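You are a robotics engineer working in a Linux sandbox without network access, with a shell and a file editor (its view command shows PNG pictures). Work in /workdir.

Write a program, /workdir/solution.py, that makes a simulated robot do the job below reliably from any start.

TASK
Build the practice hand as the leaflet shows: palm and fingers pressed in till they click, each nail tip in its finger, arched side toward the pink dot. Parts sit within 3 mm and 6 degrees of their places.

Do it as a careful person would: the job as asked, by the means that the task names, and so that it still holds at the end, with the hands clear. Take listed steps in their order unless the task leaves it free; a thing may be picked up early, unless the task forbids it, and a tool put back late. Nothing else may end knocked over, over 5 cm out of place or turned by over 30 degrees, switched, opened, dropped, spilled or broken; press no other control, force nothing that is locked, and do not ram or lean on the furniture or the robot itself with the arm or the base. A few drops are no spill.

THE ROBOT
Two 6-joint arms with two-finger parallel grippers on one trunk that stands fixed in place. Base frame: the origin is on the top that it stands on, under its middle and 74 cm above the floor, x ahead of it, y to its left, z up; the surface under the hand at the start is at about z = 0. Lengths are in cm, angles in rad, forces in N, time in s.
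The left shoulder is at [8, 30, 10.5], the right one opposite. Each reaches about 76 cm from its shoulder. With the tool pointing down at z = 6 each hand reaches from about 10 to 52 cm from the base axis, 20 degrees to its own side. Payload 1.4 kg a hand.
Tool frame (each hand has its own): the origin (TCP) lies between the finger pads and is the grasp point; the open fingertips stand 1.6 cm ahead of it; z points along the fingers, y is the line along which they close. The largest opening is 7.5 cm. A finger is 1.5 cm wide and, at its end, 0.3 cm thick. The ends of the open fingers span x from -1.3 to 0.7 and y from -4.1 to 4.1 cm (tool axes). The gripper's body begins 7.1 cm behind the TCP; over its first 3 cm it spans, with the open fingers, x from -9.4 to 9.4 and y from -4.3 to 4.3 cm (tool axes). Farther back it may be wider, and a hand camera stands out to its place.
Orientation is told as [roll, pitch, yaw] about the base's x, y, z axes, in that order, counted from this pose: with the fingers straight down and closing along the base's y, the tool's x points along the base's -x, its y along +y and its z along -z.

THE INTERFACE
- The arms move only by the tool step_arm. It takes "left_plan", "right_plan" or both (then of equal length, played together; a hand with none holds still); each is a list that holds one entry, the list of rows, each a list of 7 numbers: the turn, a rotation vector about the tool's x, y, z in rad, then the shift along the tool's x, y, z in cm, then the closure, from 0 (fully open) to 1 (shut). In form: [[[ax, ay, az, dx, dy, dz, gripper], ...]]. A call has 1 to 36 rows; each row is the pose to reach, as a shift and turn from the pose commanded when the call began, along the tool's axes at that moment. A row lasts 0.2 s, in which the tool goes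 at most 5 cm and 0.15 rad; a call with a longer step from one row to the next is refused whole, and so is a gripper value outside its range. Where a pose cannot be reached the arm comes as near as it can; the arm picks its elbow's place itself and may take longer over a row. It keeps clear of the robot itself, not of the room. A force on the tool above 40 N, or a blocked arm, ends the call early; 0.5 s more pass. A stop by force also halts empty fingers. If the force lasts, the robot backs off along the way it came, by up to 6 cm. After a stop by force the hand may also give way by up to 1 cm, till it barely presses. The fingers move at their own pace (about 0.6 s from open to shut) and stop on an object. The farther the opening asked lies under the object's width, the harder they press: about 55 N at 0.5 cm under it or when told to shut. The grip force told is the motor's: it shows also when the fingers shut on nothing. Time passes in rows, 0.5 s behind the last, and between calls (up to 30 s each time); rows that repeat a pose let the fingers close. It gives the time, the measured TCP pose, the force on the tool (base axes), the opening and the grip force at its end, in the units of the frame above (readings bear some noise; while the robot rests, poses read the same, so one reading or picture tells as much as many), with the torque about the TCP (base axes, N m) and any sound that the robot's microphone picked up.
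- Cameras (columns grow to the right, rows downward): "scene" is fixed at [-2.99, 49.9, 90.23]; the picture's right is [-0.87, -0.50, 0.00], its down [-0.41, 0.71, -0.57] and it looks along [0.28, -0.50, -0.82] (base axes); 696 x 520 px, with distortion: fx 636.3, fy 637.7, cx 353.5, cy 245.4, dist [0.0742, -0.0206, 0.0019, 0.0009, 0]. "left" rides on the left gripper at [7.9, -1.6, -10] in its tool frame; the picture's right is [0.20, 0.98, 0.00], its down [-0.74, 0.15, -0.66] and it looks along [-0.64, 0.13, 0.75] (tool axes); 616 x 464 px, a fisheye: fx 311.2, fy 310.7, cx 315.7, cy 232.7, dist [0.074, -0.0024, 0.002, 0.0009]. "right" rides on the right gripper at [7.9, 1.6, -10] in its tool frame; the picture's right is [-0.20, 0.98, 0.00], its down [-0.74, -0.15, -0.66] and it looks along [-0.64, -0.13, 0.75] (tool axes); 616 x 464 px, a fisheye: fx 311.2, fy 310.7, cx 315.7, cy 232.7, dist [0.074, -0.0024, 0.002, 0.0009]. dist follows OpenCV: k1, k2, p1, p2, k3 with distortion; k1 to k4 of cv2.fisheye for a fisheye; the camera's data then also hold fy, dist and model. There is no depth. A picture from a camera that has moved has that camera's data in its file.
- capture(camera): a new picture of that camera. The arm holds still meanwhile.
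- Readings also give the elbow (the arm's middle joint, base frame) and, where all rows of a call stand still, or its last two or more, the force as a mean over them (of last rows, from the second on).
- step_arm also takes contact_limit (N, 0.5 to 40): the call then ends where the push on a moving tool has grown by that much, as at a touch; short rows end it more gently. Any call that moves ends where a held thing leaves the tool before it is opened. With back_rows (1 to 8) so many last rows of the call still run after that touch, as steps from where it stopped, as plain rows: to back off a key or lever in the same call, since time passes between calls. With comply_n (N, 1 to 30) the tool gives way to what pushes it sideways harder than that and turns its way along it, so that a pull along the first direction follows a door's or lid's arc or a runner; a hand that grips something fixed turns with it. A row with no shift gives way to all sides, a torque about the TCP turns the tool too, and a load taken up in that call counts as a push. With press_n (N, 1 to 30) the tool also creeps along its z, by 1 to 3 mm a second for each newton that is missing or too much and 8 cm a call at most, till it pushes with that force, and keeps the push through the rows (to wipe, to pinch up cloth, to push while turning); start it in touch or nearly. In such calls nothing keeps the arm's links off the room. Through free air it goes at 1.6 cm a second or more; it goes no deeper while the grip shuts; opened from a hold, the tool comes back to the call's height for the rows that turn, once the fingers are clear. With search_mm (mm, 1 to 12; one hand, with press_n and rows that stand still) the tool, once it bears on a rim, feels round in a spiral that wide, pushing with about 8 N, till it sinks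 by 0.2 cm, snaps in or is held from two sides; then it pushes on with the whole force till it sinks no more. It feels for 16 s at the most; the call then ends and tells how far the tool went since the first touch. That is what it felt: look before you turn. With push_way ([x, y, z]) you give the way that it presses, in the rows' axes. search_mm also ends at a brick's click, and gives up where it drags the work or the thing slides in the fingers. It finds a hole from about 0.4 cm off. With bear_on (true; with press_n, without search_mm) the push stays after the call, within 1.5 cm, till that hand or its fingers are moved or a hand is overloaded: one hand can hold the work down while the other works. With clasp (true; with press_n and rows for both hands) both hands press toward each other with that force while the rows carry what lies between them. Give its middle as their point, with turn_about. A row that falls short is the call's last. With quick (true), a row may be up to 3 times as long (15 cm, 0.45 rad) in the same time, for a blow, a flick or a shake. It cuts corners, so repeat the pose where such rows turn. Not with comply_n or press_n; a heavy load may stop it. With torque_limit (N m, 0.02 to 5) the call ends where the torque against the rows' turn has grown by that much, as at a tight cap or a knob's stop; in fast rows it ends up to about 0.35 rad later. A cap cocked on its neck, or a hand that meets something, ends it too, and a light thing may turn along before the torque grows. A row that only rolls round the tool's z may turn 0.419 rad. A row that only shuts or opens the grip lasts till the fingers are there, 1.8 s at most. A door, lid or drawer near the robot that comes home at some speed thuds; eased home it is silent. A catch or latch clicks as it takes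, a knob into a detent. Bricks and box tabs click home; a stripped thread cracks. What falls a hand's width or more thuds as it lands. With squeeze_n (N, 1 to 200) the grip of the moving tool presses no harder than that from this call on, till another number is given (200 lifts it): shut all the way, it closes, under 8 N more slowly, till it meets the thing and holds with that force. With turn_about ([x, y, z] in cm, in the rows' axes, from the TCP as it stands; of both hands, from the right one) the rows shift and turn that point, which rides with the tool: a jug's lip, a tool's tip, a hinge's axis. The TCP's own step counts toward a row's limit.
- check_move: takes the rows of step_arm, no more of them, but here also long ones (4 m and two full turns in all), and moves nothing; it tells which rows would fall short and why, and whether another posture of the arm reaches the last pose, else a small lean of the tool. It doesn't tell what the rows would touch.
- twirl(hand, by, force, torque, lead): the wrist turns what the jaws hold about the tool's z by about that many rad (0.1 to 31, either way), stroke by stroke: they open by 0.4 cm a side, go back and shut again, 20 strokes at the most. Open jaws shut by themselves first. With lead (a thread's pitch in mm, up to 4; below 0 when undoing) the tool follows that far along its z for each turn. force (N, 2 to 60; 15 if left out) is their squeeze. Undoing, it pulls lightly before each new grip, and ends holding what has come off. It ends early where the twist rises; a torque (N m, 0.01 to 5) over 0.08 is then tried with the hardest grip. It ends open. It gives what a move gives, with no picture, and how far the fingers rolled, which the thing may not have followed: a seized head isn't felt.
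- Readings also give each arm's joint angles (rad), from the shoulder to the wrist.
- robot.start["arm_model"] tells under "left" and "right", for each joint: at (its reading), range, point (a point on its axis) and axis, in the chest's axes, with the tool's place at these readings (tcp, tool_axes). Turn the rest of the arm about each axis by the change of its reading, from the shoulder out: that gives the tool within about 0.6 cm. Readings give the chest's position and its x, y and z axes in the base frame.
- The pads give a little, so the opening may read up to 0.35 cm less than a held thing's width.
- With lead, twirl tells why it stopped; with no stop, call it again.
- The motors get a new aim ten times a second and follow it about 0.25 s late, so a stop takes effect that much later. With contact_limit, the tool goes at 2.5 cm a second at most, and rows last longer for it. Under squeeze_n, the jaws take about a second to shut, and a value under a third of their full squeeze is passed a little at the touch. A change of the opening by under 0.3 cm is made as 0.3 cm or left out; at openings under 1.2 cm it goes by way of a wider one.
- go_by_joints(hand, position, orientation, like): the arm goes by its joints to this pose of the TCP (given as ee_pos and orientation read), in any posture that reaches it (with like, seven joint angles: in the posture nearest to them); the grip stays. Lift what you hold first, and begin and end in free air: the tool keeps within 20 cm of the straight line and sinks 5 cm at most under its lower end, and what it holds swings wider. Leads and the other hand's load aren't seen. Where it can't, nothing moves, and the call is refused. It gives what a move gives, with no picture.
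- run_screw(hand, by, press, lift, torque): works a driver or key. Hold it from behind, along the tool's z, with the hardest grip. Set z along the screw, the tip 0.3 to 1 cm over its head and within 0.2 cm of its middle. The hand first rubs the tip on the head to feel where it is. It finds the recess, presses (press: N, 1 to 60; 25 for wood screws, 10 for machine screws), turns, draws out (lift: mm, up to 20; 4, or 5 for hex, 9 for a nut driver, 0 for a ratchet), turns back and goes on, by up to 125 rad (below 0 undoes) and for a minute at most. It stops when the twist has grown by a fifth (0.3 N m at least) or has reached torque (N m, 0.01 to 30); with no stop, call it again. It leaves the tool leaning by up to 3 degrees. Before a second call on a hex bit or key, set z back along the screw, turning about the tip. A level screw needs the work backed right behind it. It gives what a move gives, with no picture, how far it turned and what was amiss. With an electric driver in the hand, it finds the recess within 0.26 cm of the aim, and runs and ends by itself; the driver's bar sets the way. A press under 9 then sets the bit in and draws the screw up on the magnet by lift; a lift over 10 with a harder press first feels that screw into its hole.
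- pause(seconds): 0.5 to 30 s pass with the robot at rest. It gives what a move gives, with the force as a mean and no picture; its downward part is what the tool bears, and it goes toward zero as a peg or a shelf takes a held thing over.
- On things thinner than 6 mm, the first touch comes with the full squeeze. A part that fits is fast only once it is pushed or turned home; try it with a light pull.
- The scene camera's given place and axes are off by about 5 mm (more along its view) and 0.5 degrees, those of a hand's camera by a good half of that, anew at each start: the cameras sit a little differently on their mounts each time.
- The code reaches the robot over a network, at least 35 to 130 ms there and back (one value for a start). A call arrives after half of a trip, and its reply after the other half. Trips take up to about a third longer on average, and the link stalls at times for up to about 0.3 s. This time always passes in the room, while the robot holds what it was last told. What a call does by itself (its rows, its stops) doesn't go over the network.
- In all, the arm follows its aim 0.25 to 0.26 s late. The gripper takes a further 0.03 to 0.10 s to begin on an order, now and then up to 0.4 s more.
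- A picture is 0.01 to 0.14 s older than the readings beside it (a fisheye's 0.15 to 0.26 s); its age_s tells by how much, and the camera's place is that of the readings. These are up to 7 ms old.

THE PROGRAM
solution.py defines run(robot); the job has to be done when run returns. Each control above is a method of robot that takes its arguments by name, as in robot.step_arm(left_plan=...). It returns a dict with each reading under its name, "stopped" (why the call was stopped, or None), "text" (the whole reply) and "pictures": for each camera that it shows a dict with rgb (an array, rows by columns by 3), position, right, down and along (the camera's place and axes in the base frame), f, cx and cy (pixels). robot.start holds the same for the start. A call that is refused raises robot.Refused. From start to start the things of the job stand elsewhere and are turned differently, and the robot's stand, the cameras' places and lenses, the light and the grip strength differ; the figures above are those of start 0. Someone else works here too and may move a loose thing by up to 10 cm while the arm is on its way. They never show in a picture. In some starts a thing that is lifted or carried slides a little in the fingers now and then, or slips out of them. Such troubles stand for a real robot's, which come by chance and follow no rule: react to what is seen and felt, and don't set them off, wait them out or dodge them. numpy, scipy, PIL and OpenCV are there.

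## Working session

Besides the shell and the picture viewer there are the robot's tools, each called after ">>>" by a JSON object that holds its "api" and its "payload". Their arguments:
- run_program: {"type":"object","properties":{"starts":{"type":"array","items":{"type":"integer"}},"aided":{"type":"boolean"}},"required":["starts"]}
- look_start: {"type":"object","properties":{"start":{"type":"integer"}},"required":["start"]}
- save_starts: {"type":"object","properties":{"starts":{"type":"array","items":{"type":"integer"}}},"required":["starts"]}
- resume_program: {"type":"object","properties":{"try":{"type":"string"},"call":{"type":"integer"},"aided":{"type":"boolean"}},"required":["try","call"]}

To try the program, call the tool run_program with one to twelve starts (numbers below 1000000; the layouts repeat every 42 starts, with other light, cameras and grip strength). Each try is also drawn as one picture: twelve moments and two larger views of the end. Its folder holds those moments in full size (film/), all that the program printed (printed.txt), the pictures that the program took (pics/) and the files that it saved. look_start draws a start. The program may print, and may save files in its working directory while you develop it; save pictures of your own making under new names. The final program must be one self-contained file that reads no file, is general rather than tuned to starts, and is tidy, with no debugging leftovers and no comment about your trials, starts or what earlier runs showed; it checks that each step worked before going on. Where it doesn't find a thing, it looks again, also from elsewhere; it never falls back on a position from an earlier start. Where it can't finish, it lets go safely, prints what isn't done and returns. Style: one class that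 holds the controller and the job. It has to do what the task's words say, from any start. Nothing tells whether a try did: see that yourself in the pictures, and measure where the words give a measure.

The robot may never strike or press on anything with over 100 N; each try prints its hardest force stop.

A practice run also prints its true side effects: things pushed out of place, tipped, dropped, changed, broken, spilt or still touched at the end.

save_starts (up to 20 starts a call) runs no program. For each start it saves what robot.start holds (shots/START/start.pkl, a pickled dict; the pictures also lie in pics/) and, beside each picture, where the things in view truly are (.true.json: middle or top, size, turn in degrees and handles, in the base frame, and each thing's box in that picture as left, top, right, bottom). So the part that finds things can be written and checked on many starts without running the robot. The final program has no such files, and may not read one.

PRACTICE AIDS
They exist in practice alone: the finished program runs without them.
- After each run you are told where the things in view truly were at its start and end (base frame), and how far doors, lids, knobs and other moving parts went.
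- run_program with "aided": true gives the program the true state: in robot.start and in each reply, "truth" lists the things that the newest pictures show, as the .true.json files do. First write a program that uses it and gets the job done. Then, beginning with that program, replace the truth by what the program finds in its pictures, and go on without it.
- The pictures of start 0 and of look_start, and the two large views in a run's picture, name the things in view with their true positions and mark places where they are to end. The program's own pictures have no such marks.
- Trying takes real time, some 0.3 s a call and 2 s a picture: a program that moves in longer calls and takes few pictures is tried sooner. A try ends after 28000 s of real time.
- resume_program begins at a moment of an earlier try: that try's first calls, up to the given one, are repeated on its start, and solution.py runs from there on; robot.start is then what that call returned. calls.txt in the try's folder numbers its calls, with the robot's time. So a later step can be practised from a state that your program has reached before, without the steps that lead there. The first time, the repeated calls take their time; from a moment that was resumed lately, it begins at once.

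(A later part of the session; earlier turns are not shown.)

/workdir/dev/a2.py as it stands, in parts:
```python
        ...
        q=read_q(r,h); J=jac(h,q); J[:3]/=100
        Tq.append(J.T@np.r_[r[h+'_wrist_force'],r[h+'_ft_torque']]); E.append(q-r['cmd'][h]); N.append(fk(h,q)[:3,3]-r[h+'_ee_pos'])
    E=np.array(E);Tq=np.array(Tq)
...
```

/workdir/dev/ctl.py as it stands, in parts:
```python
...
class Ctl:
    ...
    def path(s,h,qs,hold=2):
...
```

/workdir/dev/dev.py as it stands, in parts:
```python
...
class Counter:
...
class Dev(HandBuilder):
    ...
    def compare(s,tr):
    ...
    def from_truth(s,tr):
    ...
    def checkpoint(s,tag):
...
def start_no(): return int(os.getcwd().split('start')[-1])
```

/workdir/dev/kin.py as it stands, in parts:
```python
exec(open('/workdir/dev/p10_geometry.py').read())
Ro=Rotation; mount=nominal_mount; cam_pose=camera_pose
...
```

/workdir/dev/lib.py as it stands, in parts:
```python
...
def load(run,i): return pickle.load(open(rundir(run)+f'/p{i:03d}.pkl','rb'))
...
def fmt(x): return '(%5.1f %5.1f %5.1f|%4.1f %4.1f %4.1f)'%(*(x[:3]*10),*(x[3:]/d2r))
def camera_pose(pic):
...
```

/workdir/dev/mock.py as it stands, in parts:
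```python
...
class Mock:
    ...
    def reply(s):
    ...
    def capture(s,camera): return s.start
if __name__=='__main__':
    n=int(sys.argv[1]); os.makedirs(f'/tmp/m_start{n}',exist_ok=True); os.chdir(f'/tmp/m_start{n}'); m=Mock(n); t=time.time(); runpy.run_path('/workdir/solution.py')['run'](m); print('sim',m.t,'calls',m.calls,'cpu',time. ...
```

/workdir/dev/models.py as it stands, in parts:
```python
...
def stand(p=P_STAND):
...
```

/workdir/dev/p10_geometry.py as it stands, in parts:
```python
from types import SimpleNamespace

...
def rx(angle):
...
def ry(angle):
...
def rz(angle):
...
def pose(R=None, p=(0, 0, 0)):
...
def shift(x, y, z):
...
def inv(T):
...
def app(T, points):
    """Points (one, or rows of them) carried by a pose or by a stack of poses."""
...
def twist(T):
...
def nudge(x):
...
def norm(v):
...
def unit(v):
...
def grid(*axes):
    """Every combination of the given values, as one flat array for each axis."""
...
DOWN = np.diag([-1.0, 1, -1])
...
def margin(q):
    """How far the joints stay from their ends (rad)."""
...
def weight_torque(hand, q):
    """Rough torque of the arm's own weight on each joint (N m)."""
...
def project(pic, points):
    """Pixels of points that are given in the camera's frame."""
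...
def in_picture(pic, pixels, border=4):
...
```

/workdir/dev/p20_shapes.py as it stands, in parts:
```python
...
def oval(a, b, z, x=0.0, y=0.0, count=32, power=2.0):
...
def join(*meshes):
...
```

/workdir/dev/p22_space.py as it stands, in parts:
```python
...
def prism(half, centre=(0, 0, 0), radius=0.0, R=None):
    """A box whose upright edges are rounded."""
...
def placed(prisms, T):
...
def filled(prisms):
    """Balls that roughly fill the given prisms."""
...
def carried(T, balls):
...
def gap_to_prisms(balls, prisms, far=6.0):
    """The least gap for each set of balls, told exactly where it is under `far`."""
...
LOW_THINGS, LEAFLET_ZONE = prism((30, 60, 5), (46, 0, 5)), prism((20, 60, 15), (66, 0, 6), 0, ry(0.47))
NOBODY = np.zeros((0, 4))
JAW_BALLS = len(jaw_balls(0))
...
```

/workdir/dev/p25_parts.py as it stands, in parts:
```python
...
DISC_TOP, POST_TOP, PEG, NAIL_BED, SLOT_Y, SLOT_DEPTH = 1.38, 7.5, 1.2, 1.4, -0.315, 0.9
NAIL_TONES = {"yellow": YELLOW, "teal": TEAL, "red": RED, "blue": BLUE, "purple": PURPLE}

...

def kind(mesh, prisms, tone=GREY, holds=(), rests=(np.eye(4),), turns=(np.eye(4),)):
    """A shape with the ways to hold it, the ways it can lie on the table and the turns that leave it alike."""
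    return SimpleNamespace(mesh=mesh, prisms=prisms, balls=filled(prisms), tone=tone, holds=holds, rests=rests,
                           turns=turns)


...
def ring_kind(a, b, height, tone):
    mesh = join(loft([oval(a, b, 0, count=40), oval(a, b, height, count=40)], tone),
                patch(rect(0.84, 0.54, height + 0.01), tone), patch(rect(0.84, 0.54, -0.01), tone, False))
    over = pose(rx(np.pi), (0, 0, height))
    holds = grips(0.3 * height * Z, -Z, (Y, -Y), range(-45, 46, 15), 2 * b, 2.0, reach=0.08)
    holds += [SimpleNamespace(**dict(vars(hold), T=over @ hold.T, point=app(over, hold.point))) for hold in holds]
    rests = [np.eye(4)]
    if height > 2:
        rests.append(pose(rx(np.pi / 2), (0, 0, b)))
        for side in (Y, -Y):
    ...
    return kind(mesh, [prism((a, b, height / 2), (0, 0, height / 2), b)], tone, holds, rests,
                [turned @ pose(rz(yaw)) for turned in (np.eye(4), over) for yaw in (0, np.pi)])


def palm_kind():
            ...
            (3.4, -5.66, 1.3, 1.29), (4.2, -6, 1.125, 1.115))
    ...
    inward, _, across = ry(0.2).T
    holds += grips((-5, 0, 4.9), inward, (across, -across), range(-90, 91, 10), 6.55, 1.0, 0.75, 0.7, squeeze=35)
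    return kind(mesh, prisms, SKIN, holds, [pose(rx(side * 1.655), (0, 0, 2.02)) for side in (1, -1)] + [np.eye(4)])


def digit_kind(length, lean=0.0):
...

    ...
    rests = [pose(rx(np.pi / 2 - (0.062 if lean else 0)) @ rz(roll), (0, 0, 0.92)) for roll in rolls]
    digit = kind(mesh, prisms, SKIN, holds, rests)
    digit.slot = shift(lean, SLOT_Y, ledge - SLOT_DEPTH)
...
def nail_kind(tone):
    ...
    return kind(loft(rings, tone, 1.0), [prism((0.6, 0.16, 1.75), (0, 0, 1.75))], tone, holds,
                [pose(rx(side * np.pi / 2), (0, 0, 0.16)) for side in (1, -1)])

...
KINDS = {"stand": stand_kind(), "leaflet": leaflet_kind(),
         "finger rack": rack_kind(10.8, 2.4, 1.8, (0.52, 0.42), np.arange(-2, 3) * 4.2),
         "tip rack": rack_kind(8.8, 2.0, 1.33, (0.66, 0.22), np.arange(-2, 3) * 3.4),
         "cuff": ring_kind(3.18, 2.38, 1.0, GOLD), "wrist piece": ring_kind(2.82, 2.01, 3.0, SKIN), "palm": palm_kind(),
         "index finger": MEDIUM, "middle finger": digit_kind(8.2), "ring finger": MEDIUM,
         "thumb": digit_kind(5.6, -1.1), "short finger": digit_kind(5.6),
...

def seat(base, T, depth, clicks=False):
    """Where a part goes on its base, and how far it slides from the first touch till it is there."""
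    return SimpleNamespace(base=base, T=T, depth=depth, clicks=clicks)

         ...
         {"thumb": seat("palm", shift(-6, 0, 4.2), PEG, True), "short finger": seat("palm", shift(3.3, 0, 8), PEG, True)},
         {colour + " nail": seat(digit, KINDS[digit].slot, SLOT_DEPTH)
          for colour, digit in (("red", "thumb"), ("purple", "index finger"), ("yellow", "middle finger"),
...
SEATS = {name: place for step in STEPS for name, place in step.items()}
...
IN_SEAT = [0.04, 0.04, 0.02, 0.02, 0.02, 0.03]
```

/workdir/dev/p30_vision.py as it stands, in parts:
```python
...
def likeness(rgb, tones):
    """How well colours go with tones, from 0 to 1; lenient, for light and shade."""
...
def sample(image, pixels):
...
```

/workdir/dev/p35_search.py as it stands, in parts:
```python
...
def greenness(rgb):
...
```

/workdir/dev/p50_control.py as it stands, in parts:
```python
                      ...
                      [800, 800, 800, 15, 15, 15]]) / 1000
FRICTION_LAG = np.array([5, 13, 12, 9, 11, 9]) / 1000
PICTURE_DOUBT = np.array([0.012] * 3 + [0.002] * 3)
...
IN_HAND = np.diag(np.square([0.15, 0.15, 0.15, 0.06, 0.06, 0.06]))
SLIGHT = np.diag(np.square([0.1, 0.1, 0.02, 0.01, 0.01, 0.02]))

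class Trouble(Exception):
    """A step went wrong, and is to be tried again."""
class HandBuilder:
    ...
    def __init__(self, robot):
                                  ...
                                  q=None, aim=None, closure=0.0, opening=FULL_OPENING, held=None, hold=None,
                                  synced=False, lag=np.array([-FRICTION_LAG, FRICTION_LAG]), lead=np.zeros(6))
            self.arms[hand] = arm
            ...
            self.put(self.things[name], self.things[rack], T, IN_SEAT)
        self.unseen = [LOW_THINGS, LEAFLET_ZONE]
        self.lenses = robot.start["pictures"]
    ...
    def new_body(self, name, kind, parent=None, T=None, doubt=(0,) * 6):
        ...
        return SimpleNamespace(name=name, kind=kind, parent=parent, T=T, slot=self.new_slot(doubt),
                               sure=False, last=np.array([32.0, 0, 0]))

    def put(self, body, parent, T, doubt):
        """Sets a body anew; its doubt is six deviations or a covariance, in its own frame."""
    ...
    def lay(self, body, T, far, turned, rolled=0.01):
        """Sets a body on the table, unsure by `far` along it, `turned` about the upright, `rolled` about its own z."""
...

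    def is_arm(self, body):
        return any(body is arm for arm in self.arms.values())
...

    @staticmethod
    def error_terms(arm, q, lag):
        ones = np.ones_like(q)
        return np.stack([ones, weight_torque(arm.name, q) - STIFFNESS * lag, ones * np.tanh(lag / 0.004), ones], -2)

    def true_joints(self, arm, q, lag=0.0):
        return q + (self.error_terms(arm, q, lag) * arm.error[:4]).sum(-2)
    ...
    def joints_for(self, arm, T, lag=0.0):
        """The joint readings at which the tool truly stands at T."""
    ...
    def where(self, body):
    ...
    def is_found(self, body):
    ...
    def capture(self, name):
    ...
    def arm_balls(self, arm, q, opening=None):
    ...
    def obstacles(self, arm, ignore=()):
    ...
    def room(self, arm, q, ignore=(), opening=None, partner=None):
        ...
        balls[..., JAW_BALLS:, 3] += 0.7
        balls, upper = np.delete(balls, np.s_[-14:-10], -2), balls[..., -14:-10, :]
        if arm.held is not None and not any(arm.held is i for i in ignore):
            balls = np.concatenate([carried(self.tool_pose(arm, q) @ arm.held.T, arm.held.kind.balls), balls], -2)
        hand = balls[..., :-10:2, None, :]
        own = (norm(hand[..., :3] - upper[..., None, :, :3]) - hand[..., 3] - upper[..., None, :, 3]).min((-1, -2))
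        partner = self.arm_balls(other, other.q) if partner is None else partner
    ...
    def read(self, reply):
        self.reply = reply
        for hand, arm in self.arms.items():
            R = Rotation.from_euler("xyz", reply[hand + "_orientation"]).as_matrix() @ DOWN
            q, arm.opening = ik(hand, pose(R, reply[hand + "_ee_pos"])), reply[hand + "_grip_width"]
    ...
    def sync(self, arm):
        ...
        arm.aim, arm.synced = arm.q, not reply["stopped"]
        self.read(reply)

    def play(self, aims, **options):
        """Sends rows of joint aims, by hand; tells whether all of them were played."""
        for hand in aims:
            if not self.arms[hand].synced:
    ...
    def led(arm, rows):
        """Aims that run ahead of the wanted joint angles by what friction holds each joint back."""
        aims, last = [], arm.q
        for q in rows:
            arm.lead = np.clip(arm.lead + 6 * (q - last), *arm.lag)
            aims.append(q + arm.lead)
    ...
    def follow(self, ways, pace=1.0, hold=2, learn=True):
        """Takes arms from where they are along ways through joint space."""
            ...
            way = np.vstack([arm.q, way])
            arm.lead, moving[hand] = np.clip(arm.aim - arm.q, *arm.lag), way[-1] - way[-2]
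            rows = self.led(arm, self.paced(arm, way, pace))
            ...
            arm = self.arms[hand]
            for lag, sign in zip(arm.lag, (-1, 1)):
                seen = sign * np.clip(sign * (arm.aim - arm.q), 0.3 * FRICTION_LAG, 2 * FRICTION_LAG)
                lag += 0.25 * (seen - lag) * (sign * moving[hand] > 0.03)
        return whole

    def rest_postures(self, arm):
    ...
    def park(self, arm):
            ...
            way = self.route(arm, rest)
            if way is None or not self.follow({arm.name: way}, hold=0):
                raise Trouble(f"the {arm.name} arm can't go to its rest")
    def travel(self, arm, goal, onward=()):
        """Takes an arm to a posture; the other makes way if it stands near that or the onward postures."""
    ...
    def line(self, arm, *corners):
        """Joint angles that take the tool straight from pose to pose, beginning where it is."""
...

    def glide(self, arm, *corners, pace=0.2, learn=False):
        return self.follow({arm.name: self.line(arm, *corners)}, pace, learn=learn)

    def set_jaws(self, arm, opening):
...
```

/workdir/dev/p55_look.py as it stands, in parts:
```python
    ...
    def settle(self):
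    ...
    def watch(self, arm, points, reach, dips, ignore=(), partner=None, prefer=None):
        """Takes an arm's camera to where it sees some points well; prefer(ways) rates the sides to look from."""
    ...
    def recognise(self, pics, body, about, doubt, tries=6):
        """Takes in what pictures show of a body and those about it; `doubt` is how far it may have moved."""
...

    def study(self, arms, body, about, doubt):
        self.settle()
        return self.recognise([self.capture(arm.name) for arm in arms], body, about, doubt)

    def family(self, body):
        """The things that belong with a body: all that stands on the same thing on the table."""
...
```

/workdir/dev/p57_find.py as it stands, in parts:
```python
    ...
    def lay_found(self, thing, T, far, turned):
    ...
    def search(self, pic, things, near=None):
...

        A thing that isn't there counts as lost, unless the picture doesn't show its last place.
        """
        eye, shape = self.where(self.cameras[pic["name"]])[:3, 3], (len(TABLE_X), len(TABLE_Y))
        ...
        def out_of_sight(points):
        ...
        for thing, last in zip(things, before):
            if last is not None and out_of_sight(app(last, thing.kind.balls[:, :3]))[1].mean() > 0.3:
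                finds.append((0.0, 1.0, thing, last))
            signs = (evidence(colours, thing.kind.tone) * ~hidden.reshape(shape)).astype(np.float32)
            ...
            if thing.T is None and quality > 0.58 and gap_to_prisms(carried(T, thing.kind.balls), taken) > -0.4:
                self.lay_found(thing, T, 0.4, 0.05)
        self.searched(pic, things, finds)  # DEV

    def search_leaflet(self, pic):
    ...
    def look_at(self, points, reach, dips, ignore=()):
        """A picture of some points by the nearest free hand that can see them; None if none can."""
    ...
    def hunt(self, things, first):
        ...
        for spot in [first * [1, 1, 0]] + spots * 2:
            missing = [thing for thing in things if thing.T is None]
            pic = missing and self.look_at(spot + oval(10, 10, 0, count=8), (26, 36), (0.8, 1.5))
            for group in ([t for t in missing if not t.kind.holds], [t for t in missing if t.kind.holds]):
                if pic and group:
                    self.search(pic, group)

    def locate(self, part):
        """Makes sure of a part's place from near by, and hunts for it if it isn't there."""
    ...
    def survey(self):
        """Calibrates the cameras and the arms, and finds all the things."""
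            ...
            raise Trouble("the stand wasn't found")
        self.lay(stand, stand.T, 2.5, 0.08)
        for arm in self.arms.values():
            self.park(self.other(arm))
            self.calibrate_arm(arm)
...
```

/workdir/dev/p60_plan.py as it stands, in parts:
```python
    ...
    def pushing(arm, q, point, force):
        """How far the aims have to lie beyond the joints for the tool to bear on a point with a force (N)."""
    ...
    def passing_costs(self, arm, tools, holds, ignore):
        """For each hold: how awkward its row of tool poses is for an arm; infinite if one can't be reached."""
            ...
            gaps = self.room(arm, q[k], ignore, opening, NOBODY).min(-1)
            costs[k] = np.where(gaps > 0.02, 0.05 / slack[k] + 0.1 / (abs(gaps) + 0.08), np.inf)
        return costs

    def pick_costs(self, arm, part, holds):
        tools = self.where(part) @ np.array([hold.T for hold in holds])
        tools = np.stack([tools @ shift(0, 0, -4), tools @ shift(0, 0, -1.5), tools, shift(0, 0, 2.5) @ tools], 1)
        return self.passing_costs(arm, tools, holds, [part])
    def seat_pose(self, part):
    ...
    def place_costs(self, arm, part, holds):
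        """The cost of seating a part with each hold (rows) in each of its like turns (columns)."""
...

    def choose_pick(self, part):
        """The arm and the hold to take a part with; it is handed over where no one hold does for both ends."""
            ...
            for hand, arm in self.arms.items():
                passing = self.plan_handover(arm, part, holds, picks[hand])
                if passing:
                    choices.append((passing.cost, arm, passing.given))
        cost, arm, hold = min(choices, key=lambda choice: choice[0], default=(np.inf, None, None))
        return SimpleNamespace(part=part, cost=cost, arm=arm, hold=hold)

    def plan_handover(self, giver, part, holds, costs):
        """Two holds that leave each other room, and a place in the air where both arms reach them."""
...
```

View /workdir/out/a.png

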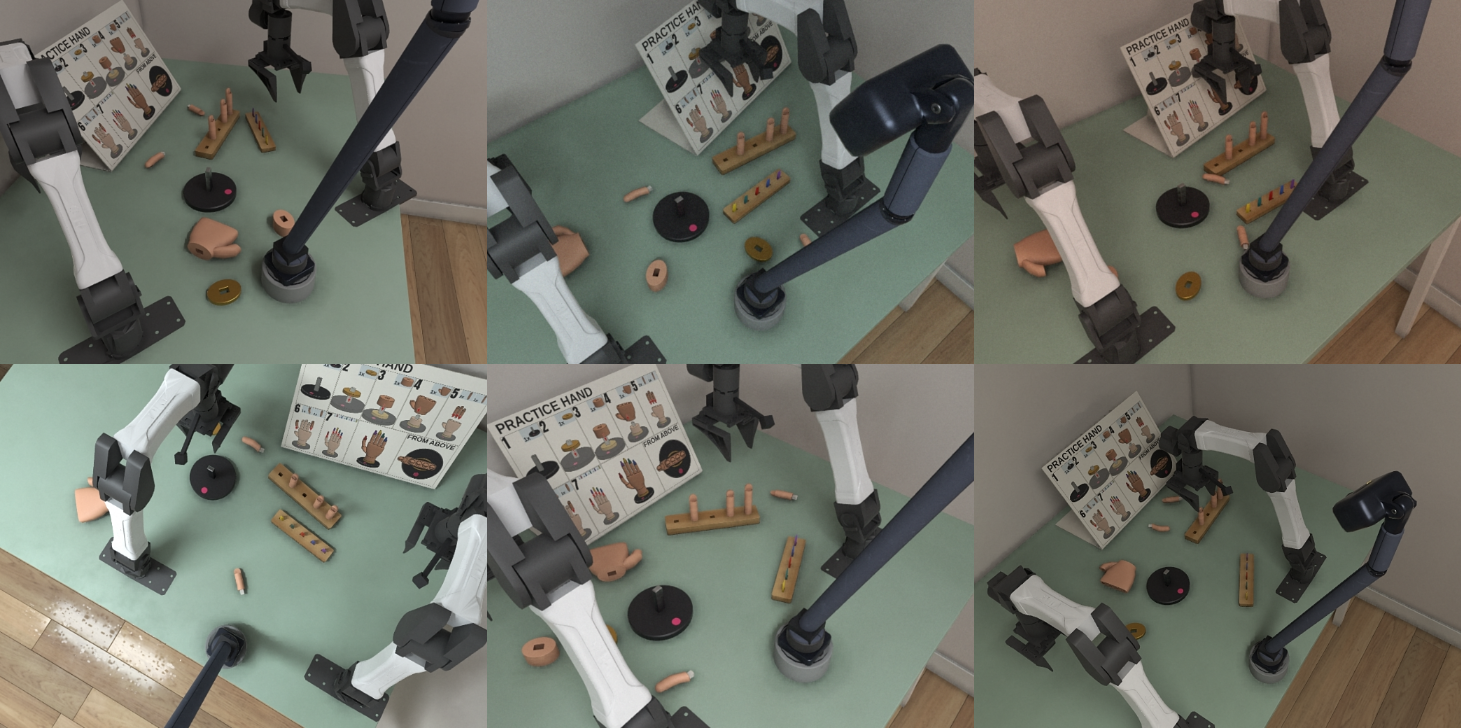

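```bash
cd /workdir/dev; cp -r /workdir/dev /tmp/dev_bak_0830; python - <<'E'
import re
def sub(f,a,b,n=1):
    s=open(f).read(); assert s.count(a)>=1,(f,a); open(f,'w').write(s.replace(a,b) if n==0 else s.replace(a,b,n))
f='p50_control.py'
sub(f,'FRICTION_LAG = np.array([5, 13, 12, 9, 11, 9]) / 1000','FRICTION_LAG = np.array([[5, 5, 5, 7, 7, 10], [0, 1.7, 1.9, 7, 7, 0]]) / 1000  # rad unloaded, and per N m')
sub(f,'synced=False, lag=np.array([-FRICTION_LAG, FRICTION_LAG]), lead=np.zeros(6))','synced=False, friction=np.outer([-1, 1], np.ones(6)), lead=np.zeros(6))')
sub(f,'self.unseen = [LOW_THINGS, LEAFLET_ZONE]','''self.unseen = [LOW_THINGS, LEAFLET_ZONE, *CORNER_WALLS]  # what may stand in the way, for all that is known
        self.shunned = []  # hands and tool poses at which something went wrong
        self.sounds = []''')
sub(f,'sure=False, last=np.array([32.0, 0, 0]))','sure=False, merit=0.0, home=False, last=np.array([32.0, 0, 0]))')
sub(f,'''    @staticmethod
    def led(arm, rows):''','''    @staticmethod
    def lags(arm, q):
        """How far friction holds each joint back on its way down and on its way up."""
        return arm.friction * (FRICTION_LAG[0] + FRICTION_LAG[1] * abs(weight_torque(arm.name, q)))

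    def led(self, arm, rows):''')
sub(f,'arm.lead = np.clip(arm.lead + 6 * (q - last), *arm.lag)','arm.lead = np.clip(arm.lead + 6 * (q - last), *self.lags(arm, q))')
sub(f,'''        aims, last = [], arm.q
''','''        aims, last = [], arm.q
        arm.lead = np.clip(arm.aim - arm.q, *self.lags(arm, arm.q))
''')
sub(f,'arm.lead, moving[hand] = np.clip(arm.aim - arm.q, *arm.lag), way[-1] - way[-2]','moving[hand] = way[-1] - way[-2]')
sub(f,'''            for lag, sign in zip(arm.lag, (-1, 1)):
                seen = sign * np.clip(sign * (arm.aim - arm.q), 0.3 * FRICTION_LAG, 2 * FRICTION_LAG)
                lag += 0.25 * (seen - lag) * (sign * moving[hand] > 0.03)
''','''            seen = np.clip(abs(arm.friction) * (arm.aim - arm.q) / self.lags(arm, arm.q), 0.3, 2)
            for friction, share, sign in zip(arm.friction, seen, (-1, 1)):
                friction += 0.2 * (sign * share - friction) * (sign * moving[hand] > 0.03)
''')
sub(f,'not self.follow({arm.name: way}, hold=0):','not self.follow({arm.name: way}, hold=0, learn=False):')
sub(f,'''        balls, upper = np.delete(balls, np.s_[-14:-10], -2), balls[..., -14:-10, :]''','''        balls, upper = np.delete(balls, np.s_[-14:-10], -2), balls[..., -14:-9, :]''')
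sub(f,'''        hand = balls[..., :-10:2, None, :]
''','''        hand = np.concatenate([balls[..., :-24:4, :], balls[..., -24:-10, :]], -2)[..., None, :]
''')
sub(f,'''        self.reply = reply
''','''        self.reply = reply
        self.sounds += re.findall("snap|pop|thud", str(reply.get("heard")))
''')
sub(f,'''            self.read(reply)
            if not whole:
                return False
''','''            self.read(reply)
            self.check_holds()
            if not whole:
                return False
''')
sub(f,'''    @staticmethod
    def short_rows(arm, rows):''','''    def check_holds(self):
        for arm in self.arms.values():
            part, stopped = arm.held, str(self.reply["stopped"])
            if part is not None and (arm.opening < arm.hold.width - 0.9 or ("left the tool" in stopped and f"({arm.name} " in stopped)):
                arm.held = arm.hold = None
                if part.parent is arm:
                    self.lose(part)
                    raise Trouble(f"the {part.name} slipped out of the {arm.name} hand")

    @staticmethod
    def short_rows(arm, rows):''')
sub(f,'''    def is_arm(self, body):''','''    def lose(self, thing):
        thing.last = self.where(thing)[:3, 3]
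        thing.parent, thing.T, thing.sure, thing.home = None, None, False, False

    def is_arm(self, body):''')
sub(f,'''        return self.follow({arm.name: self.line(arm, *corners)}, pace, learn=learn)
''','''        if not self.follow({arm.name: self.line(arm, *corners)}, pace, learn=False):
            raise Trouble(f"the {arm.name} arm didn't get all the way")
''')
sub(f,'def glide(self, arm, *corners, pace=0.2, learn=False):','def glide(self, arm, *corners, pace=0.2):')
sub('p10_geometry.py','from types import','import re\nfrom types import')
sub('p22_space.py','NOBODY = np.zeros','''CORNER_WALLS = [prism((10, 100, 100), rz(yaw) @ [74, 0, 50], 0, rz(yaw)) for yaw in (-np.pi / 4, np.pi / 4)]
BACK_WALL = prism((100, 10, 100), (0, 52, 50))  # as seen from the stand
NOBODY = np.zeros''')
f='p57_find.py'
sub(f,'''        self.lay(stand, stand.T, 2.5, 0.08)
''','''        self.lay(stand, stand.T, 2.5, 0.08)
        self.unseen = [LOW_THINGS, LEAFLET_ZONE, *placed([BACK_WALL], stand.T)]
''')
sub(f,'''        A thing that isn't there counts as lost, unless the picture doesn't show its last place.
''','''        Earlier finds vie with the new ones, unless the picture shows their place from near by.
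''')
sub(f,'''            if last is not None and out_of_sight(app(last, thing.kind.balls[:, :3]))[1].mean() > 0.3:
                finds.append((0.0, 1.0, thing, last))''','''            if last is not None and (near is None or out_of_sight(app(last, thing.kind.balls[:, :3]))[1].mean() > 0.3):
                finds.append((thing.merit * (near is None), 1.0, thing, last))''')
sub(f,'''                self.lay_found(thing, T, 0.4, 0.05)
''','''                self.lay_found(thing, T, 0.4, 0.05)
                thing.merit = merit
''')
sub(f,'''            missing = [thing for thing in things if thing.T is None]
            pic = missing and self.look_at(spot + oval(10, 10, 0, count=8), (26, 36), (0.8, 1.5))
''','''            missing = [thing for thing in things if thing.T is None]
            pic = missing and self.look_at(spot + oval(10, 10, 0, count=8), (26, 36), (0.8, 1.5))
            missing += [t for t in self.found() if t.parent is None and not t.sure and t.kind.tone != GREY
                        and any(t.kind.tone == lost.kind.tone for lost in missing)]
''')
E
cat > p70_hands.py <<'E'

    # ------------------------------------------------------------ taking and handing over

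    def close_in(self, arm, part, hold):
        """Brings the jaws to a hold on a part, by sight."""
        def tool(back=0.0):
            return self.where(part) @ hold.T @ shift(0, 0, -back)

        about = [thing for thing in self.family(part) if thing is not part]
        eyes = [arm, part.parent] if self.is_arm(part.parent) else [arm]
        self.set_jaws(arm, hold.opening)
        self.travel(arm, self.joints_for(arm, tool(4)), [self.joints_for(arm, tool())])
        if not self.study(eyes, part, about, SLIGHT):
            (part.parent or part).sure = False
            raise Trouble(f"the {part.name} isn't where it was")
        trim = np.zeros(3)
        for back, near, strokes in ((2.2, 0.4, 3), (0, 0.2, 5)):
            for _ in range(strokes):
                self.glide(arm, tool(back + 1.8) @ shift(*trim), tool(back) @ shift(*trim))
                self.settle()
                miss = app(inv(tool(back)), self.where(arm)[:3, 3])
                print('   close_in miss', back, miss * 10)  # DEV
                trim -= 0.75 * miss * (1 if back or miss[2] > -0.7 else np.array([1, 1, 0]))
                if norm(miss) < near and abs(miss @ tool()[2, :3]) < near / 2:
                    break
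        if norm(miss) > 0.35:
            self.glide(arm, tool(4))
            raise Trouble(f"the jaws don't get to the {part.name}")

    def grasp(self, arm, part, hold):
        T = inv(self.where(arm)) @ self.where(part)
        arm.closure = 1.0
        for squeeze, rows in ((5, 7), (hold.squeeze, 3)):
            self.play({arm.name: [arm.aim] * rows}, squeeze_n=squeeze)
        print('   grasp width', arm.opening, hold.width)  # DEV
        if not hold.width - 0.7 < arm.opening < hold.width + 0.4:
            self.release(arm, hold.opening)
            raise Trouble(f"the jaws didn't close on the {part.name}")
        self.put(part, arm, shift(0, -app(T, hold.point)[1], 0) @ T, IN_HAND)
        arm.held, arm.hold = part, hold

    def release(self, arm, opening):
        """Opens the jaws and draws them back."""
        arm.held = arm.hold = None
        self.set_jaws(arm, opening)
        self.glide(arm, self.where(arm) @ shift(0, 0, -4))

    def check_held(self, eyes, part, about=()):
        """Sees how a part sits in the jaws; it may have slid, or be gone."""
        arm = part.parent
        if not (self.study(eyes, part, about, IN_HAND) or self.study(eyes, part, about, SLID, 16)):
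            if arm.opening < 0.6:
                arm.held = arm.hold = None
                self.lose(part)
            raise Trouble(f"the {part.name} doesn't show in the jaws")

    def pick(self, arm, part, hold):
        self.close_in(arm, part, hold)
        self.grasp(arm, part, hold)
        self.glide(arm, shift(0, 0, 1.6) @ self.where(arm), pace=0.1)
        self.glide(arm, shift(0, 0, 2) @ self.where(arm))
        self.check_held([arm], part)

    def present_hold(self, arm):
        return SimpleNamespace(**dict(vars(arm.hold), T=inv(arm.held.T)))

    def hand_over(self, giver, plan):
        part, taker = giver.held, self.other(giver)
        self.travel(giver, self.joints_for(giver, plan.place @ plan.given.T))
        self.check_held([giver], part)
        self.close_in(taker, part, plan.taken)
        self.grasp(taker, part, plan.taken)
        self.release(giver, plan.given.opening)
        self.check_held([taker, giver], part)

    def lay_down(self, arm):
        """Sets the held part down on a free spot of the table."""
        part, hold = arm.held, self.present_hold(arm)
        rest = self.resting_place(arm, part, hold)
        if rest is None:
            raise Trouble(f"no way to set the {part.name} down")
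        self.travel(arm, self.joints_for(arm, shift(0, 0, 4) @ rest @ hold.T))
        self.glide(arm, shift(0, 0, -0.3) @ rest @ hold.T, pace=0.12)
        self.settle()
        rest[:2, 3] = self.where(part)[:2, 3]
        self.lay_found(part, rest, 0.4, 0.05)
        part.sure = False
        self.release(arm, hold.opening)

    # ------------------------------------------------------------ seating

    def run_up(self, arm, top, held, room):
        """A joint motion to lead into a downward stroke, so that no joint sticks or turns back in it."""
        ends = self.joints_for(arm, top @ np.array([np.eye(4), shift(0, 0, -1)]) @ held)
        offsets = self.rng.uniform([-room, -0.8, 1.0, -0.04, -0.04, -0.06], [room, 0, 1.8, 0.04, 0.04, 0.06], (600, 6))
        runs, slope = ends[0] - self.joints_for(arm, top @ nudge(offsets) @ held), ends[1] - ends[0]
        along = np.where(abs(slope) > 0.003, runs * np.sign(slope), abs(runs))
        return runs[np.argmax(np.minimum(along / [0.012, 0.02, 0.02, 0.02, 0.02, 0.02], 1).sum(1))]

    def peck(self, arm, tools, run):
        """One smooth stroke through two tool poses, after drawing back by the run-up."""
        lag = np.where(run < 0, *self.lags(arm, arm.q))
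        top, bottom = self.joints_for(arm, tools, lag)
        back = np.linspace(arm.q, top, 3)[1:].tolist() + np.linspace(top, top - run, 4)[1:].tolist()
        rows = np.vstack([back, top - run, np.linspace(top - run, top, 7)[1:], np.linspace(top, bottom, 5)[1:], bottom])
        return self.play({arm.name: np.vstack([self.led(arm, rows[:6]), rows[6:] + lag])})

    def offset(self, part):
        return twist(inv(self.seat_pose(part)) @ self.where(part))

    def enter(self, arm, part, eyes):
        """Pecks at a seat till the part is in its mouth, correcting by sight after each stroke."""
        place, trim = SEATS[part.name], np.zeros(6)
        about = self.family(self.things[place.base])
        mouth = shift(0, 0, place.depth)
        run = self.run_up(arm, self.seat_pose(part) @ mouth, inv(part.T), 0.25)
        for attempt in range(14):
            heights = (0.7, 0.3) if attempt == 0 else (0.25, -0.65)
            frames = self.seat_pose(part) @ mouth @ pose(None, np.outer(heights, Z))
            self.peck(arm, frames @ nudge(trim) @ shift(0, place.lean * (attempt > 0), 0) @ inv(part.T), run)
            self.settle()
            miss = twist(inv(frames[1]) @ self.where(part))
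            self.recognise([self.capture(eye.name) for eye in eyes], part, about, IN_HAND)
            offset = self.offset(part)
            print('   peck', attempt, 'miss', fmt(miss), 'off', fmt(offset - mouth[2, 3] * np.eye(6)[2]))  # DEV
            if offset[2] < place.depth - 0.25 and norm(offset[:2]) < 0.2:
                return
            trim -= 0.7 * miss * ([1, 1, 1, 1, 1, 1] if attempt == 0 else [1, 1, 0, 0, 0, 0.5])
        self.glide(arm, shift(0, 0, 2.5) @ self.where(arm))
        raise Trouble(f"the {part.name} doesn't go into its place")

    def bear(self, arm, q, point, force, rows=3):
        """Has the tool, at the joint angles q, bear down on a point."""
        aim = q + self.pushing(arm, q, point, -force * Z)
        return self.play({arm.name: np.vstack([np.linspace(arm.aim, aim, rows + 1)[1:], aim])})

    def press(self, arm, part, tool, point, forces):
        """Presses harder and harder, with the tool due at a pose, till a click is heard or the tool slides past that."""
        q, self.sounds = self.joints_for(arm, tool), []
        for force in forces:
            whole = self.bear(arm, q, point, force)
            sunk = (tool - self.where(arm))[2, 3]
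            print('   press', force, 'off', fmt(twist(inv(self.seat_pose(part)) @ self.where(arm) @ inv(tool) @ self.seat_pose(part))), self.reply[arm.name + '_wrist_force'], self.sounds)  # DEV
            if "snap" in self.sounds or not whole or sunk > 0.45:
                break
        self.bear(arm, arm.q, point, 2, 4)

    def clicked(self):
        return [sound for sound in self.sounds if sound != "thud"][-1:] == ["snap"]

    def insert(self, arm):
        part, other = arm.held, self.other(arm)
        place = SEATS[part.name]
        base = self.things[place.base]
        turned = part.kind.turns[self.place_costs(arm, part, [self.present_hold(arm)]).argmin()]
        self.put(part, arm, part.T @ inv(turned), IN_HAND)

        def tool(height, front=0.0):
            return self.seat_pose(part) @ shift(0, -front, height) @ inv(part.T)

        way = self.joints_for(arm, np.array([tool(place.depth + 2.3, 1.5), tool(place.depth), tool(0), tool(0) @ shift(0, 0, -4)]))
        self.travel(arm, way[0], way)
        mouth = self.seat_pose(part) @ shift(0, 0, place.depth)
        points = app(mouth, np.stack(grid([-0.6, 0.6], [-0.5], [0.1, 0.8, 1.5]), -1))
        own = unit((tool(place.depth) @ self.cameras[arm.name].T)[:3, 3] - mouth[:3, 3])
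        self.watch(other, points, (11, 20), (0.15, 0.9), [part], self.arm_balls(arm, way).reshape(-1, 4),
                   lambda ways: norm(np.cross(ways, own)) - 0.5 * ways @ mouth[:3, 1])
        eyes, about = [arm, other], self.family(base)
        self.check_held(eyes, part, about)
        self.glide(arm, tool(place.depth + 1.5))
        self.sounds = []
        self.enter(arm, part, eyes)
        self.follow({arm.name: self.line(arm, tool(-0.3))}, 0.12, learn=False)
        self.study(eyes, part, about, IN_HAND)
        print('   down', fmt(self.offset(part)))  # DEV
        if place.clicks and not self.clicked():
            self.press(arm, part, shift(0, 0, -self.offset(part)[2]) @ self.where(arm), self.seat_pose(part)[:3, 3], self.FORCES)
        height = self.offset(part)[2] if part.kind.tone != SKIN or not place.clicks else 0.1
        self.put(part, base, place.T @ shift(0, 0, max(height, 0)), UNSEATED)
        self.release(arm, arm.hold.opening)
        self.judge(eyes, part)

    FORCES = (5, 10, 15, 19, 23, 27, 31)

    def judge(self, eyes, part):
        """Sees whether a part that was let go in its seat is home."""
        place = SEATS[part.name]
        if not self.study(eyes, part, self.family(part), UNSEATED):
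            self.lose(part)
            raise Trouble(f"the {part.name} didn't stay in its place")
        offset = self.offset(part)
        print('   released', fmt(offset), self.sounds)  # DEV
        part.home = self.clicked() if place.clicks else offset[2] < 0.15
        part.home &= norm(offset[:3]) < 0.3 and norm(offset[3:5]) < 0.1
        if part.home:
            self.put(part, part.parent, place.T, IN_SEAT)

    def push_home(self, part):
        """Presses on the top of a part that stands in its seat, with shut jaws."""
        pushes, place = part.kind.pushes, SEATS[part.name]
        costs = {hand: self.push_costs(arm, part, pushes) for hand, arm in self.arms.items()}
        arm = self.arms[min(costs, key=lambda hand: costs[hand].min())]
        if not np.isfinite(costs[arm.name].min()):
            raise Trouble(f"no way to press on the {part.name}")
        push = pushes[costs[arm.name].argmin()]
        print('   push', arm.name, '%.1f' % costs[arm.name].min(), push.T[:3, 2], push.T[:3, 0])  # DEV
        self.close_in(arm, part, push)
        tool = shift(0, 0, -HOVER - self.offset(part)[2]) @ self.where(part) @ push.T
        self.follow({arm.name: self.line(arm, tool)}, 0.1, learn=False)
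        self.press(arm, part, tool, app(self.where(part), push.point), range(5, 50, 5) if place.clicks else (3, 6))
        self.glide(arm, shift(0, 0, 1.5) @ self.where(arm), shift(0, 0, 1.5) @ self.where(arm) @ shift(0, 0, -3))
        self.set_jaws(arm, 4.0)
        self.put(part, part.parent, place.T, UNSEATED)
        self.judge([arm], part)

    # ------------------------------------------------------------ the job

    def advance(self, part):
        """Does the next thing that brings a part nearer to its place."""
        if self.is_arm(part.parent):
            arm, hold = part.parent, self.present_hold(part.parent)
            if np.isfinite(self.place_costs(arm, part, [hold]).min()):
                return self.insert(arm)
            plan = self.plan_handover(arm, part, [hold], np.zeros(1))
            print('handover' if plan else 'lay down')  # DEV
            return self.hand_over(arm, plan) if plan else self.lay_down(arm)
        if part.parent is self.things[SEATS[part.name].base]:
            return self.push_home(part)
        if not (self.is_found(part) and (part.parent or part).sure):
            self.locate(part)
        choice = self.choose_pick(part)
        print('pick', part.name, choice.arm.name, '%.1f' % choice.cost, 'tool z', choice.hold.T[:3, 2], 'y', choice.hold.T[:3, 1])  # DEV
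        return self.pick(choice.arm, part, choice.hold)

    def mount(self, part):
        for _ in range(14):
            try:
                self.advance(part)
            except Trouble as trouble:
                print(f"{trouble}; trying again")
                self.shunned += [(arm, self.where(arm)) for arm in self.arms.values()]
            if part.home:
                self.shunned = []
                return
        raise Trouble(f"the {part.name} couldn't be put in its place")
E
python - <<'E'
def sub(f,a,b,n=1):
    s=open(f).read(); assert s.count(a)>=1,(f,a); open(f,'w').write(s.replace(a,b) if n==0 else s.replace(a,b,n))
f='/workdir/dev/p50_control.py'
sub(f,'SLIGHT = np','''SLID = np.diag(np.square([0.4, 0.4, 0.4, 0.2, 0.2, 0.2]))
UNSEATED = np.diag(np.square([0.05, 0.05, 0.2, 0.05, 0.05, 0.05]))
SLIGHT = np''')
f='/workdir/dev/p55_look.py'
sub(f,'''    def study(self, arms, body, about, doubt):
        self.settle()
        return self.recognise([self.capture(arm.name) for arm in arms], body, about, doubt)''','''    def study(self, arms, body, about, doubt, tries=6):
        self.settle()
        return self.recognise([self.capture(arm.name) for arm in arms], body, about, doubt, tries)''')
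f='/workdir/dev/p25_parts.py'
sub(f,'''def kind(mesh, prisms, tone=GREY, holds=(), rests=(np.eye(4),), turns=(np.eye(4),)):
    """A shape with the ways to hold it, the ways it can lie on the table and the turns that leave it alike."""
    return SimpleNamespace(mesh=mesh, prisms=prisms, balls=filled(prisms), tone=tone, holds=holds, rests=rests,
                           turns=turns)
''','''def pushes(point, along):
    """Ways to bring shut jaws just over a point, with a level edge of theirs that runs about `along`."""
    edges = [(rx(tilt), (0.05, 0.27 * np.sign(tilt), 1.46)) for tilt in np.radians(range(-50, 51, 10))]
    edges.append((ry(0.848), (-1.2, 0, 0.77)))
    found = []
    for yaw in np.radians(range(0, 360, 15)):
        for R, contact in edges:
            R = rz(yaw) @ DOWN @ R
            found.append(SimpleNamespace(T=pose(R, point + HOVER * Z - R @ contact), width=0.0, opening=0.0,
                                         point=np.array(point, float), cost=3 * (rz(yaw)[:, 1] @ along) ** 2))
    return found


def kind(mesh, prisms, tone=GREY, holds=(), rests=(np.eye(4),), turns=(np.eye(4),), top=(0, 0, 0), along=Y):
    """A shape with the ways to hold it, the ways it can lie on the table and the turns that leave it alike."""
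    return SimpleNamespace(mesh=mesh, prisms=prisms, balls=filled(prisms), tone=tone, holds=holds, rests=rests,
                           turns=turns, pushes=holds and pushes(top, along))
''')
sub(f,'NAIL_TONES = {','HOVER = 0.5\nNAIL_TONES = {')
sub(f,'''for turned in (np.eye(4), over) for yaw in (0, np.pi)])''','''for turned in (np.eye(4), over) for yaw in (0, np.pi)], (1.9, 0, height))''')
sub(f,'''for side in (1, -1)] + [np.eye(4)])''','''for side in (1, -1)] + [np.eye(4)],
                top=(0, 0, 8))''')
sub(f,'digit = kind(mesh, prisms, SKIN, holds, rests)','digit = kind(mesh, prisms, SKIN, holds, rests, top=(lean, 0.1, length))')
sub(f,'''(0, 0, 0.16)) for side in (1, -1)])''','''(0, 0, 0.16)) for side in (1, -1)], top=(0, 0, 3.52))''')
sub(f,'''def seat(base, T, depth, clicks=False):
    """Where a part goes on its base, and how far it slides from the first touch till it is there."""
    return SimpleNamespace(base=base, T=T, depth=depth, clicks=clicks)''','''def seat(base, T, depth, clicks=False, lean=0.0):
    """Where a part goes on its base, how far it slides in, and how far it leans on a wall that guides it."""
    return SimpleNamespace(base=base, T=T, depth=depth, clicks=clicks, lean=lean)''')
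sub(f,'seat(digit, KINDS[digit].slot, SLOT_DEPTH)','seat(digit, KINDS[digit].slot, SLOT_DEPTH, lean=0.12)')
f='/workdir/dev/p60_plan.py'
sub(f,'''            costs[k] = np.where(gaps > 0.02, 0.05 / slack[k] + 0.1 / (abs(gaps) + 0.08), np.inf)
        return costs
''','''            costs[k] = np.where(gaps > 0.02, 0.05 / slack[k] + 0.1 / (abs(gaps) + 0.08), np.inf)
        for T in [T for shunner, T in self.shunned if shunner is arm]:
            apart = inv(T) @ tools
            costs += 1.5 * np.exp(-norm(apart[..., :3, 3]) ** 2 / 25 - 5 * (3 - np.trace(apart[..., :3, :3], 0, -2, -1))).max(-1)
        return costs
''')
sub(f,'''    def choose_pick(self, part):''','''    def push_costs(self, arm, part, pushes):
        tools = self.where(part) @ np.array([push.T for push in pushes])
        q = self.joints_for(arm, tools)
        give = self.pushing(arm, q, app(self.where(part), pushes[0].point), -35 * Z)
        tools = np.stack([tools @ shift(0, 0, -4), shift(0, 0, -HOVER) @ tools], 1)
        return (self.passing_costs(arm, tools, pushes, [part]) + [push.cost for push in pushes] + 2 * norm(give)
                + 6 * np.maximum(-margin(q + give), 0))

    def resting_place(self, arm, part, hold):
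        """A pose on the table, well clear of other things, in which a held part can be let go."""
        count = 1500
        rests = np.array([rest @ turned for rest in part.kind.rests for turned in part.kind.turns])
        places = pose(rz(self.rng.uniform(-np.pi, np.pi, count)), self.rng.uniform([18, -35, 0], [48, 35, 0], (count, 3)))
        places = places @ rests[self.rng.integers(len(rests), size=count)]
        clear = gap_to_prisms(carried(places, part.kind.balls), self.obstacles(arm, [part]), 8.0)
        places, clear = places[clear > 2], clear[clear > 2]
        tools = places @ hold.T
        tools = np.stack([shift(0, 0, 4) @ tools, tools, tools @ shift(0, 0, -4)], 1)
        costs = self.passing_costs(arm, tools, [hold] * len(places), [part]) - 0.2 * clear
        return places[costs.argmin()] if np.isfinite(costs).any() else None

    def choose_pick(self, part):''')
sub(f,'''        cost, arm, hold = min(choices, key=lambda choice: choice[0], default=(np.inf, None, None))
''','''        choices += [(picks[hand].min() + 100, arm, holds[picks[hand].argmin()]) for hand, arm in self.arms.items()]
        cost, arm, hold = min(choices, key=lambda choice: choice[0])
        if not np.isfinite(cost):
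            raise Trouble(f"no way to take the {part.name}")
''')
E
cat > truth.py <<'E'
import json,glob,os
import numpy as np
def truth(s):
    out=[]
    for c in ('scene','left','right'):
        for t in json.load(open(f'/workdir/shots/{s}/pics/000_{c}.true.json'))['things']:
            if not any(o['name']==t['name'] and o['centre']==t['centre'] for o in out): out.append(t)
    if not any(t['name']=='hand stand' for t in out) and os.path.exists('/workdir/dev/stands.json'):
        p=json.load(open('/workdir/dev/stands.json')).get(str(s%42))
        if p: out.append(dict(name='hand stand',centre=p+[3.8],yaw=-90))
    return out
E
python - <<'E'
import sys; sys.path.insert(0,'/workdir/dev')
from lib import *
from truth import truth
import json
out={}
for n in range(42):
    if any(t['name']=='hand stand' for t in truth(n)): continue
    st=pickle.load(open(f'/workdir/shots/{n}/start.pkl','rb')); best=[]
    for x in (21,26,31,36,41):
        for y in range(-20,31,5):
            sc=0
            for c,pic in st['pictures'].items():
                P=np.vstack([oval(r,r,1.37,0,-4.42,8) for r in (0,.5,1,1.5)]); D=oval(5,5,1.37,count=16); T=inv(camera_pose(pic))@pose(rz(-np.pi/2),[x,y,0]); im=pic['rgb'].astype(np.float32)
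                px=project(pic,app(T,P)); sc+=3*(likeness(sample(im,px[None])[0],PINK)*in_picture(pic,px)).mean()
                px=project(pic,app(T,D)); c_=sample(im,px[None])[0]; sc+=(((c_.mean(-1)<45)*1.0-greenness(c_))*in_picture(pic,px)).mean()*(c=='scene')
            best.append((sc,x,y))
    best.sort(reverse=True); print(n,[(round(float(a),1),b,c) for a,b,c in best[:3]]); out[n]=list(best[0][1:])
json.dump(out,open('/workdir/dev/stands.json','w'))
E
```

```text
2 [(2.4, 31, 0), (0.5, 21, 15), (0.4, 31, 5)]
3 [(2.8, 31, 5), (0.4, 36, 5), (0.4, 41, 25)]
4 [(1.0, 36, 5), (0.1, 36, 10), (0.1, 41, 5)]
6 [(2.7, 36, 5), (0.0, 41, 5), (0.0, 41, 10)]
8 [(1.3, 36, -5), (0.4, 41, 15), (0.2, 41, -10)]
9 [(2.2, 26, 0), (0.5, 41, 25), (0.4, 36, 25)]
11 [(0.7, 21, -15), (0.6, 31, -10), (0.6, 26, -15)]
18 [(2.3, 36, -5), (0.6, 41, -10), (0.5, 36, 30)]
19 [(2.7, 36, 5), (0.7, 41, 10), (0.5, 36, 10)]
20 [(0.8, 31, 0), (0.8, 26, 0), (0.4, 31, -5)]
24 [(1.2, 36, -5), (0.6, 26, 20), (0.5, 31, 0)]
30 [(2.7, 36, 0), (0.3, 41, 0), (0.3, 41, 30)]
31 [(0.7, 41, 0), (0.7, 41, -10), (0.7, 41, -5)]
35 [(2.5, 36, 0), (0.5, 26, 0), (0.4, 31, 30)]
36 [(0.8, 31, 5), (0.6, 41, 25), (0.5, 31, 10)]
38 [(2.4, 26, 0), (1.2, 41, 30), (0.9, 36, 30)]
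39 [(0.8, 41, -15), (0.7, 36, 5), (0.7, 41, -10)]
41 [(1.0, 36, 0), (0.9, 36, 5), (0.8, 31, 0)]
```

```bash
cd /workdir/dev; python - <<'E'
import json
d=json.load(open('stands.json')); d.update({'11':[31,-10],'31':[36,5],'39':[36,5],'20':[26,0]}); json.dump(d,open('stands.json','w'))
E
cat > blind.py <<'E'
from dev import *
from mock import Mock
import io,contextlib
class Blind(Dev):
    "perfect arms and eyes: tests planning only"
    def setup(s,n):
        s.from_truth(truth(n)); s.t=0; s.notes=[]; s.unseen=placed([BACK_WALL],s.things['stand'].T)
        for a in s.arms.values(): a.q=a.aim=s.rest_postures(a)[0]; a.synced=True; a.friction*=1e-6; a.error*=0
        for t in s.things.values(): t.sure=True
    def play(s,aims,**o):
        for h,rows in aims.items():
            a=s.arms[h]; rows=s.short_rows(a,rows); a.q=a.aim=rows[-1]; s.t+=0.2*len(rows)+.5
            if margin(rows).min()<-0.01 and 'squeeze_n' not in o: s.notes.append('LIMIT%.2f'%margin(rows).min())
            a.opening=FULL_OPENING*(1-a.closure) if a.closure<1 else s.width
        return True
    def follow(s,ways,pace=1.0,hold=2,learn=True): return super().follow(ways,pace,hold,False)
    def grasp(s,arm,part,hold): s.width=hold.width if arm.held is None else arm.opening; return super().grasp(arm,part,hold)
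    def settle(s): s.t+=.6
    def capture(s,n): s.t+=2; return None
    def recognise(s,*a,**k): return True
    def locate(s,p): pass
    def press(s,*a): s.sounds=['snap']
    def watch(s,arm,*a,**k):
        r=super().watch(arm,*a,**k)
        if not r: s.notes.append('noeye')
        return r
    def hand_over(s,*a): s.notes.append('H'); return super().hand_over(*a)
    def lay_down(s,*a): s.notes.append('L'); return super().lay_down(*a)
    def insert(s,arm):
        s.notes.append('%s%.1f'%(arm.name[0],s.place_costs(arm,arm.held,[s.present_hold(arm)]).min())); return super().insert(arm)
    def advance(s,p):
        try: super().advance(p)
        except Trouble as e:
            s.notes.append('<'+str(e)[:22]+'>')
            if sum(n[0]=='<' for n in s.notes)>2: raise RuntimeError('x')
            raise
if __name__=='__main__':
  for n in map(int,sys.argv[1:]):
    s=Blind(Mock(n)); s.setup(n); out=[]; t0=time.time()
    for step in STEPS:
        for name in step:
            p=s.things[name]; s.notes=[]
            try:
                if not s.is_found(p): raise Trouble('?')
                with contextlib.redirect_stdout(io.StringIO()): s.mount(p)
                if SEATS[name].clicks:
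                    c=min(s.push_costs(a,p,p.kind.pushes).min() for a in s.arms.values())
                    if c>2.5: s.notes.append('push%.1f'%c)
            except (Trouble,RuntimeError) as e:
                s.notes.append('FAIL' if s.notes else '?'); s.put(p,s.things[SEATS[name].base],SEATS[name].T,IN_SEAT); s.shunned=[]
                for a in s.arms.values(): a.q=a.aim=s.rest_postures(a)[0]; a.held=None
            out.append(name[:2]+':'+','.join(s.notes))
    print(n,' '.join(out),'%.0f/%.0f'%(s.t,time.time()-t0),flush=True)
E
cat > /workdir/solution.py <<'E'
import sys; sys.path.insert(0,'/workdir/dev')
from dev import *
def run(robot):
    s=Dev(Counter(robot)); s.survey(); s.compare(truth(start_no()%42)); s.checkpoint('survey')
    for n in ('purple nail','yellow nail','teal nail'):
        s.mount(s.things[n]); s.checkpoint(n)
E
python blind.py 27 0 1 5
```

```text
27 cu:l0.5,noeye wr:l0.7 pa:H,l0.3 in:l0.4 mi:r0.7 ri:r0.6 th:H,l0.5 sh:H,l0.6 re:l1.3 pu:H,H,H,H,H,H,H,H,H,H,H,H,H,FAIL ye:r0.9 te:r0.8 bl:r0.7 1418/14
0 cu:l0.5,noeye wr:l0.3,noeye pa:H,<no free way for the ri>,H,H,l1.8 in:l0.4 mi:r0.7 ri:r0.7 th:H,l0.5 sh:H,r0.6 re:l1.6 pu:H,H,H,H,H,H,H,H,H,H,H,H,H,FAIL ye:r1.0 te:r0.9 bl:l1.0 1480/23
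1 cu:r0.6,noeye wr:l0.3,noeye pa:<no way to take the pal>,<no way to take the pal>,<no way to take the pal>,FAIL in:r0.6 mi:r0.7 ri:r0.6 th:H,r1.4 sh:H,l0.6 re:l0.9 pu:l1.8 ye:r0.9 te:r0.9 bl:l0.8 940/14
5 cu:<no way to take the cuf>,<no way to take the cuf>,<no way to take the cuf>,FAIL wr:r0.4,noeye pa:<no way to take the pal>,<no way to take the pal>,<no way to take the pal>,FAIL in:r0.4 mi:l1.0 ri:l1.1 th:L,H,r0.6 sh:L,H,r0.7 re:H,H,H,H,H,H,H,H,H,H,H,H,H,FAIL pu:H,H,H,H,H,H,H,H,H,H,H,H,H,FAIL ye:l0.9 te:l0.9 bl:H,H,H,H,H,H,H,H,H,H,H,H,H,FAIL 2046/18
```

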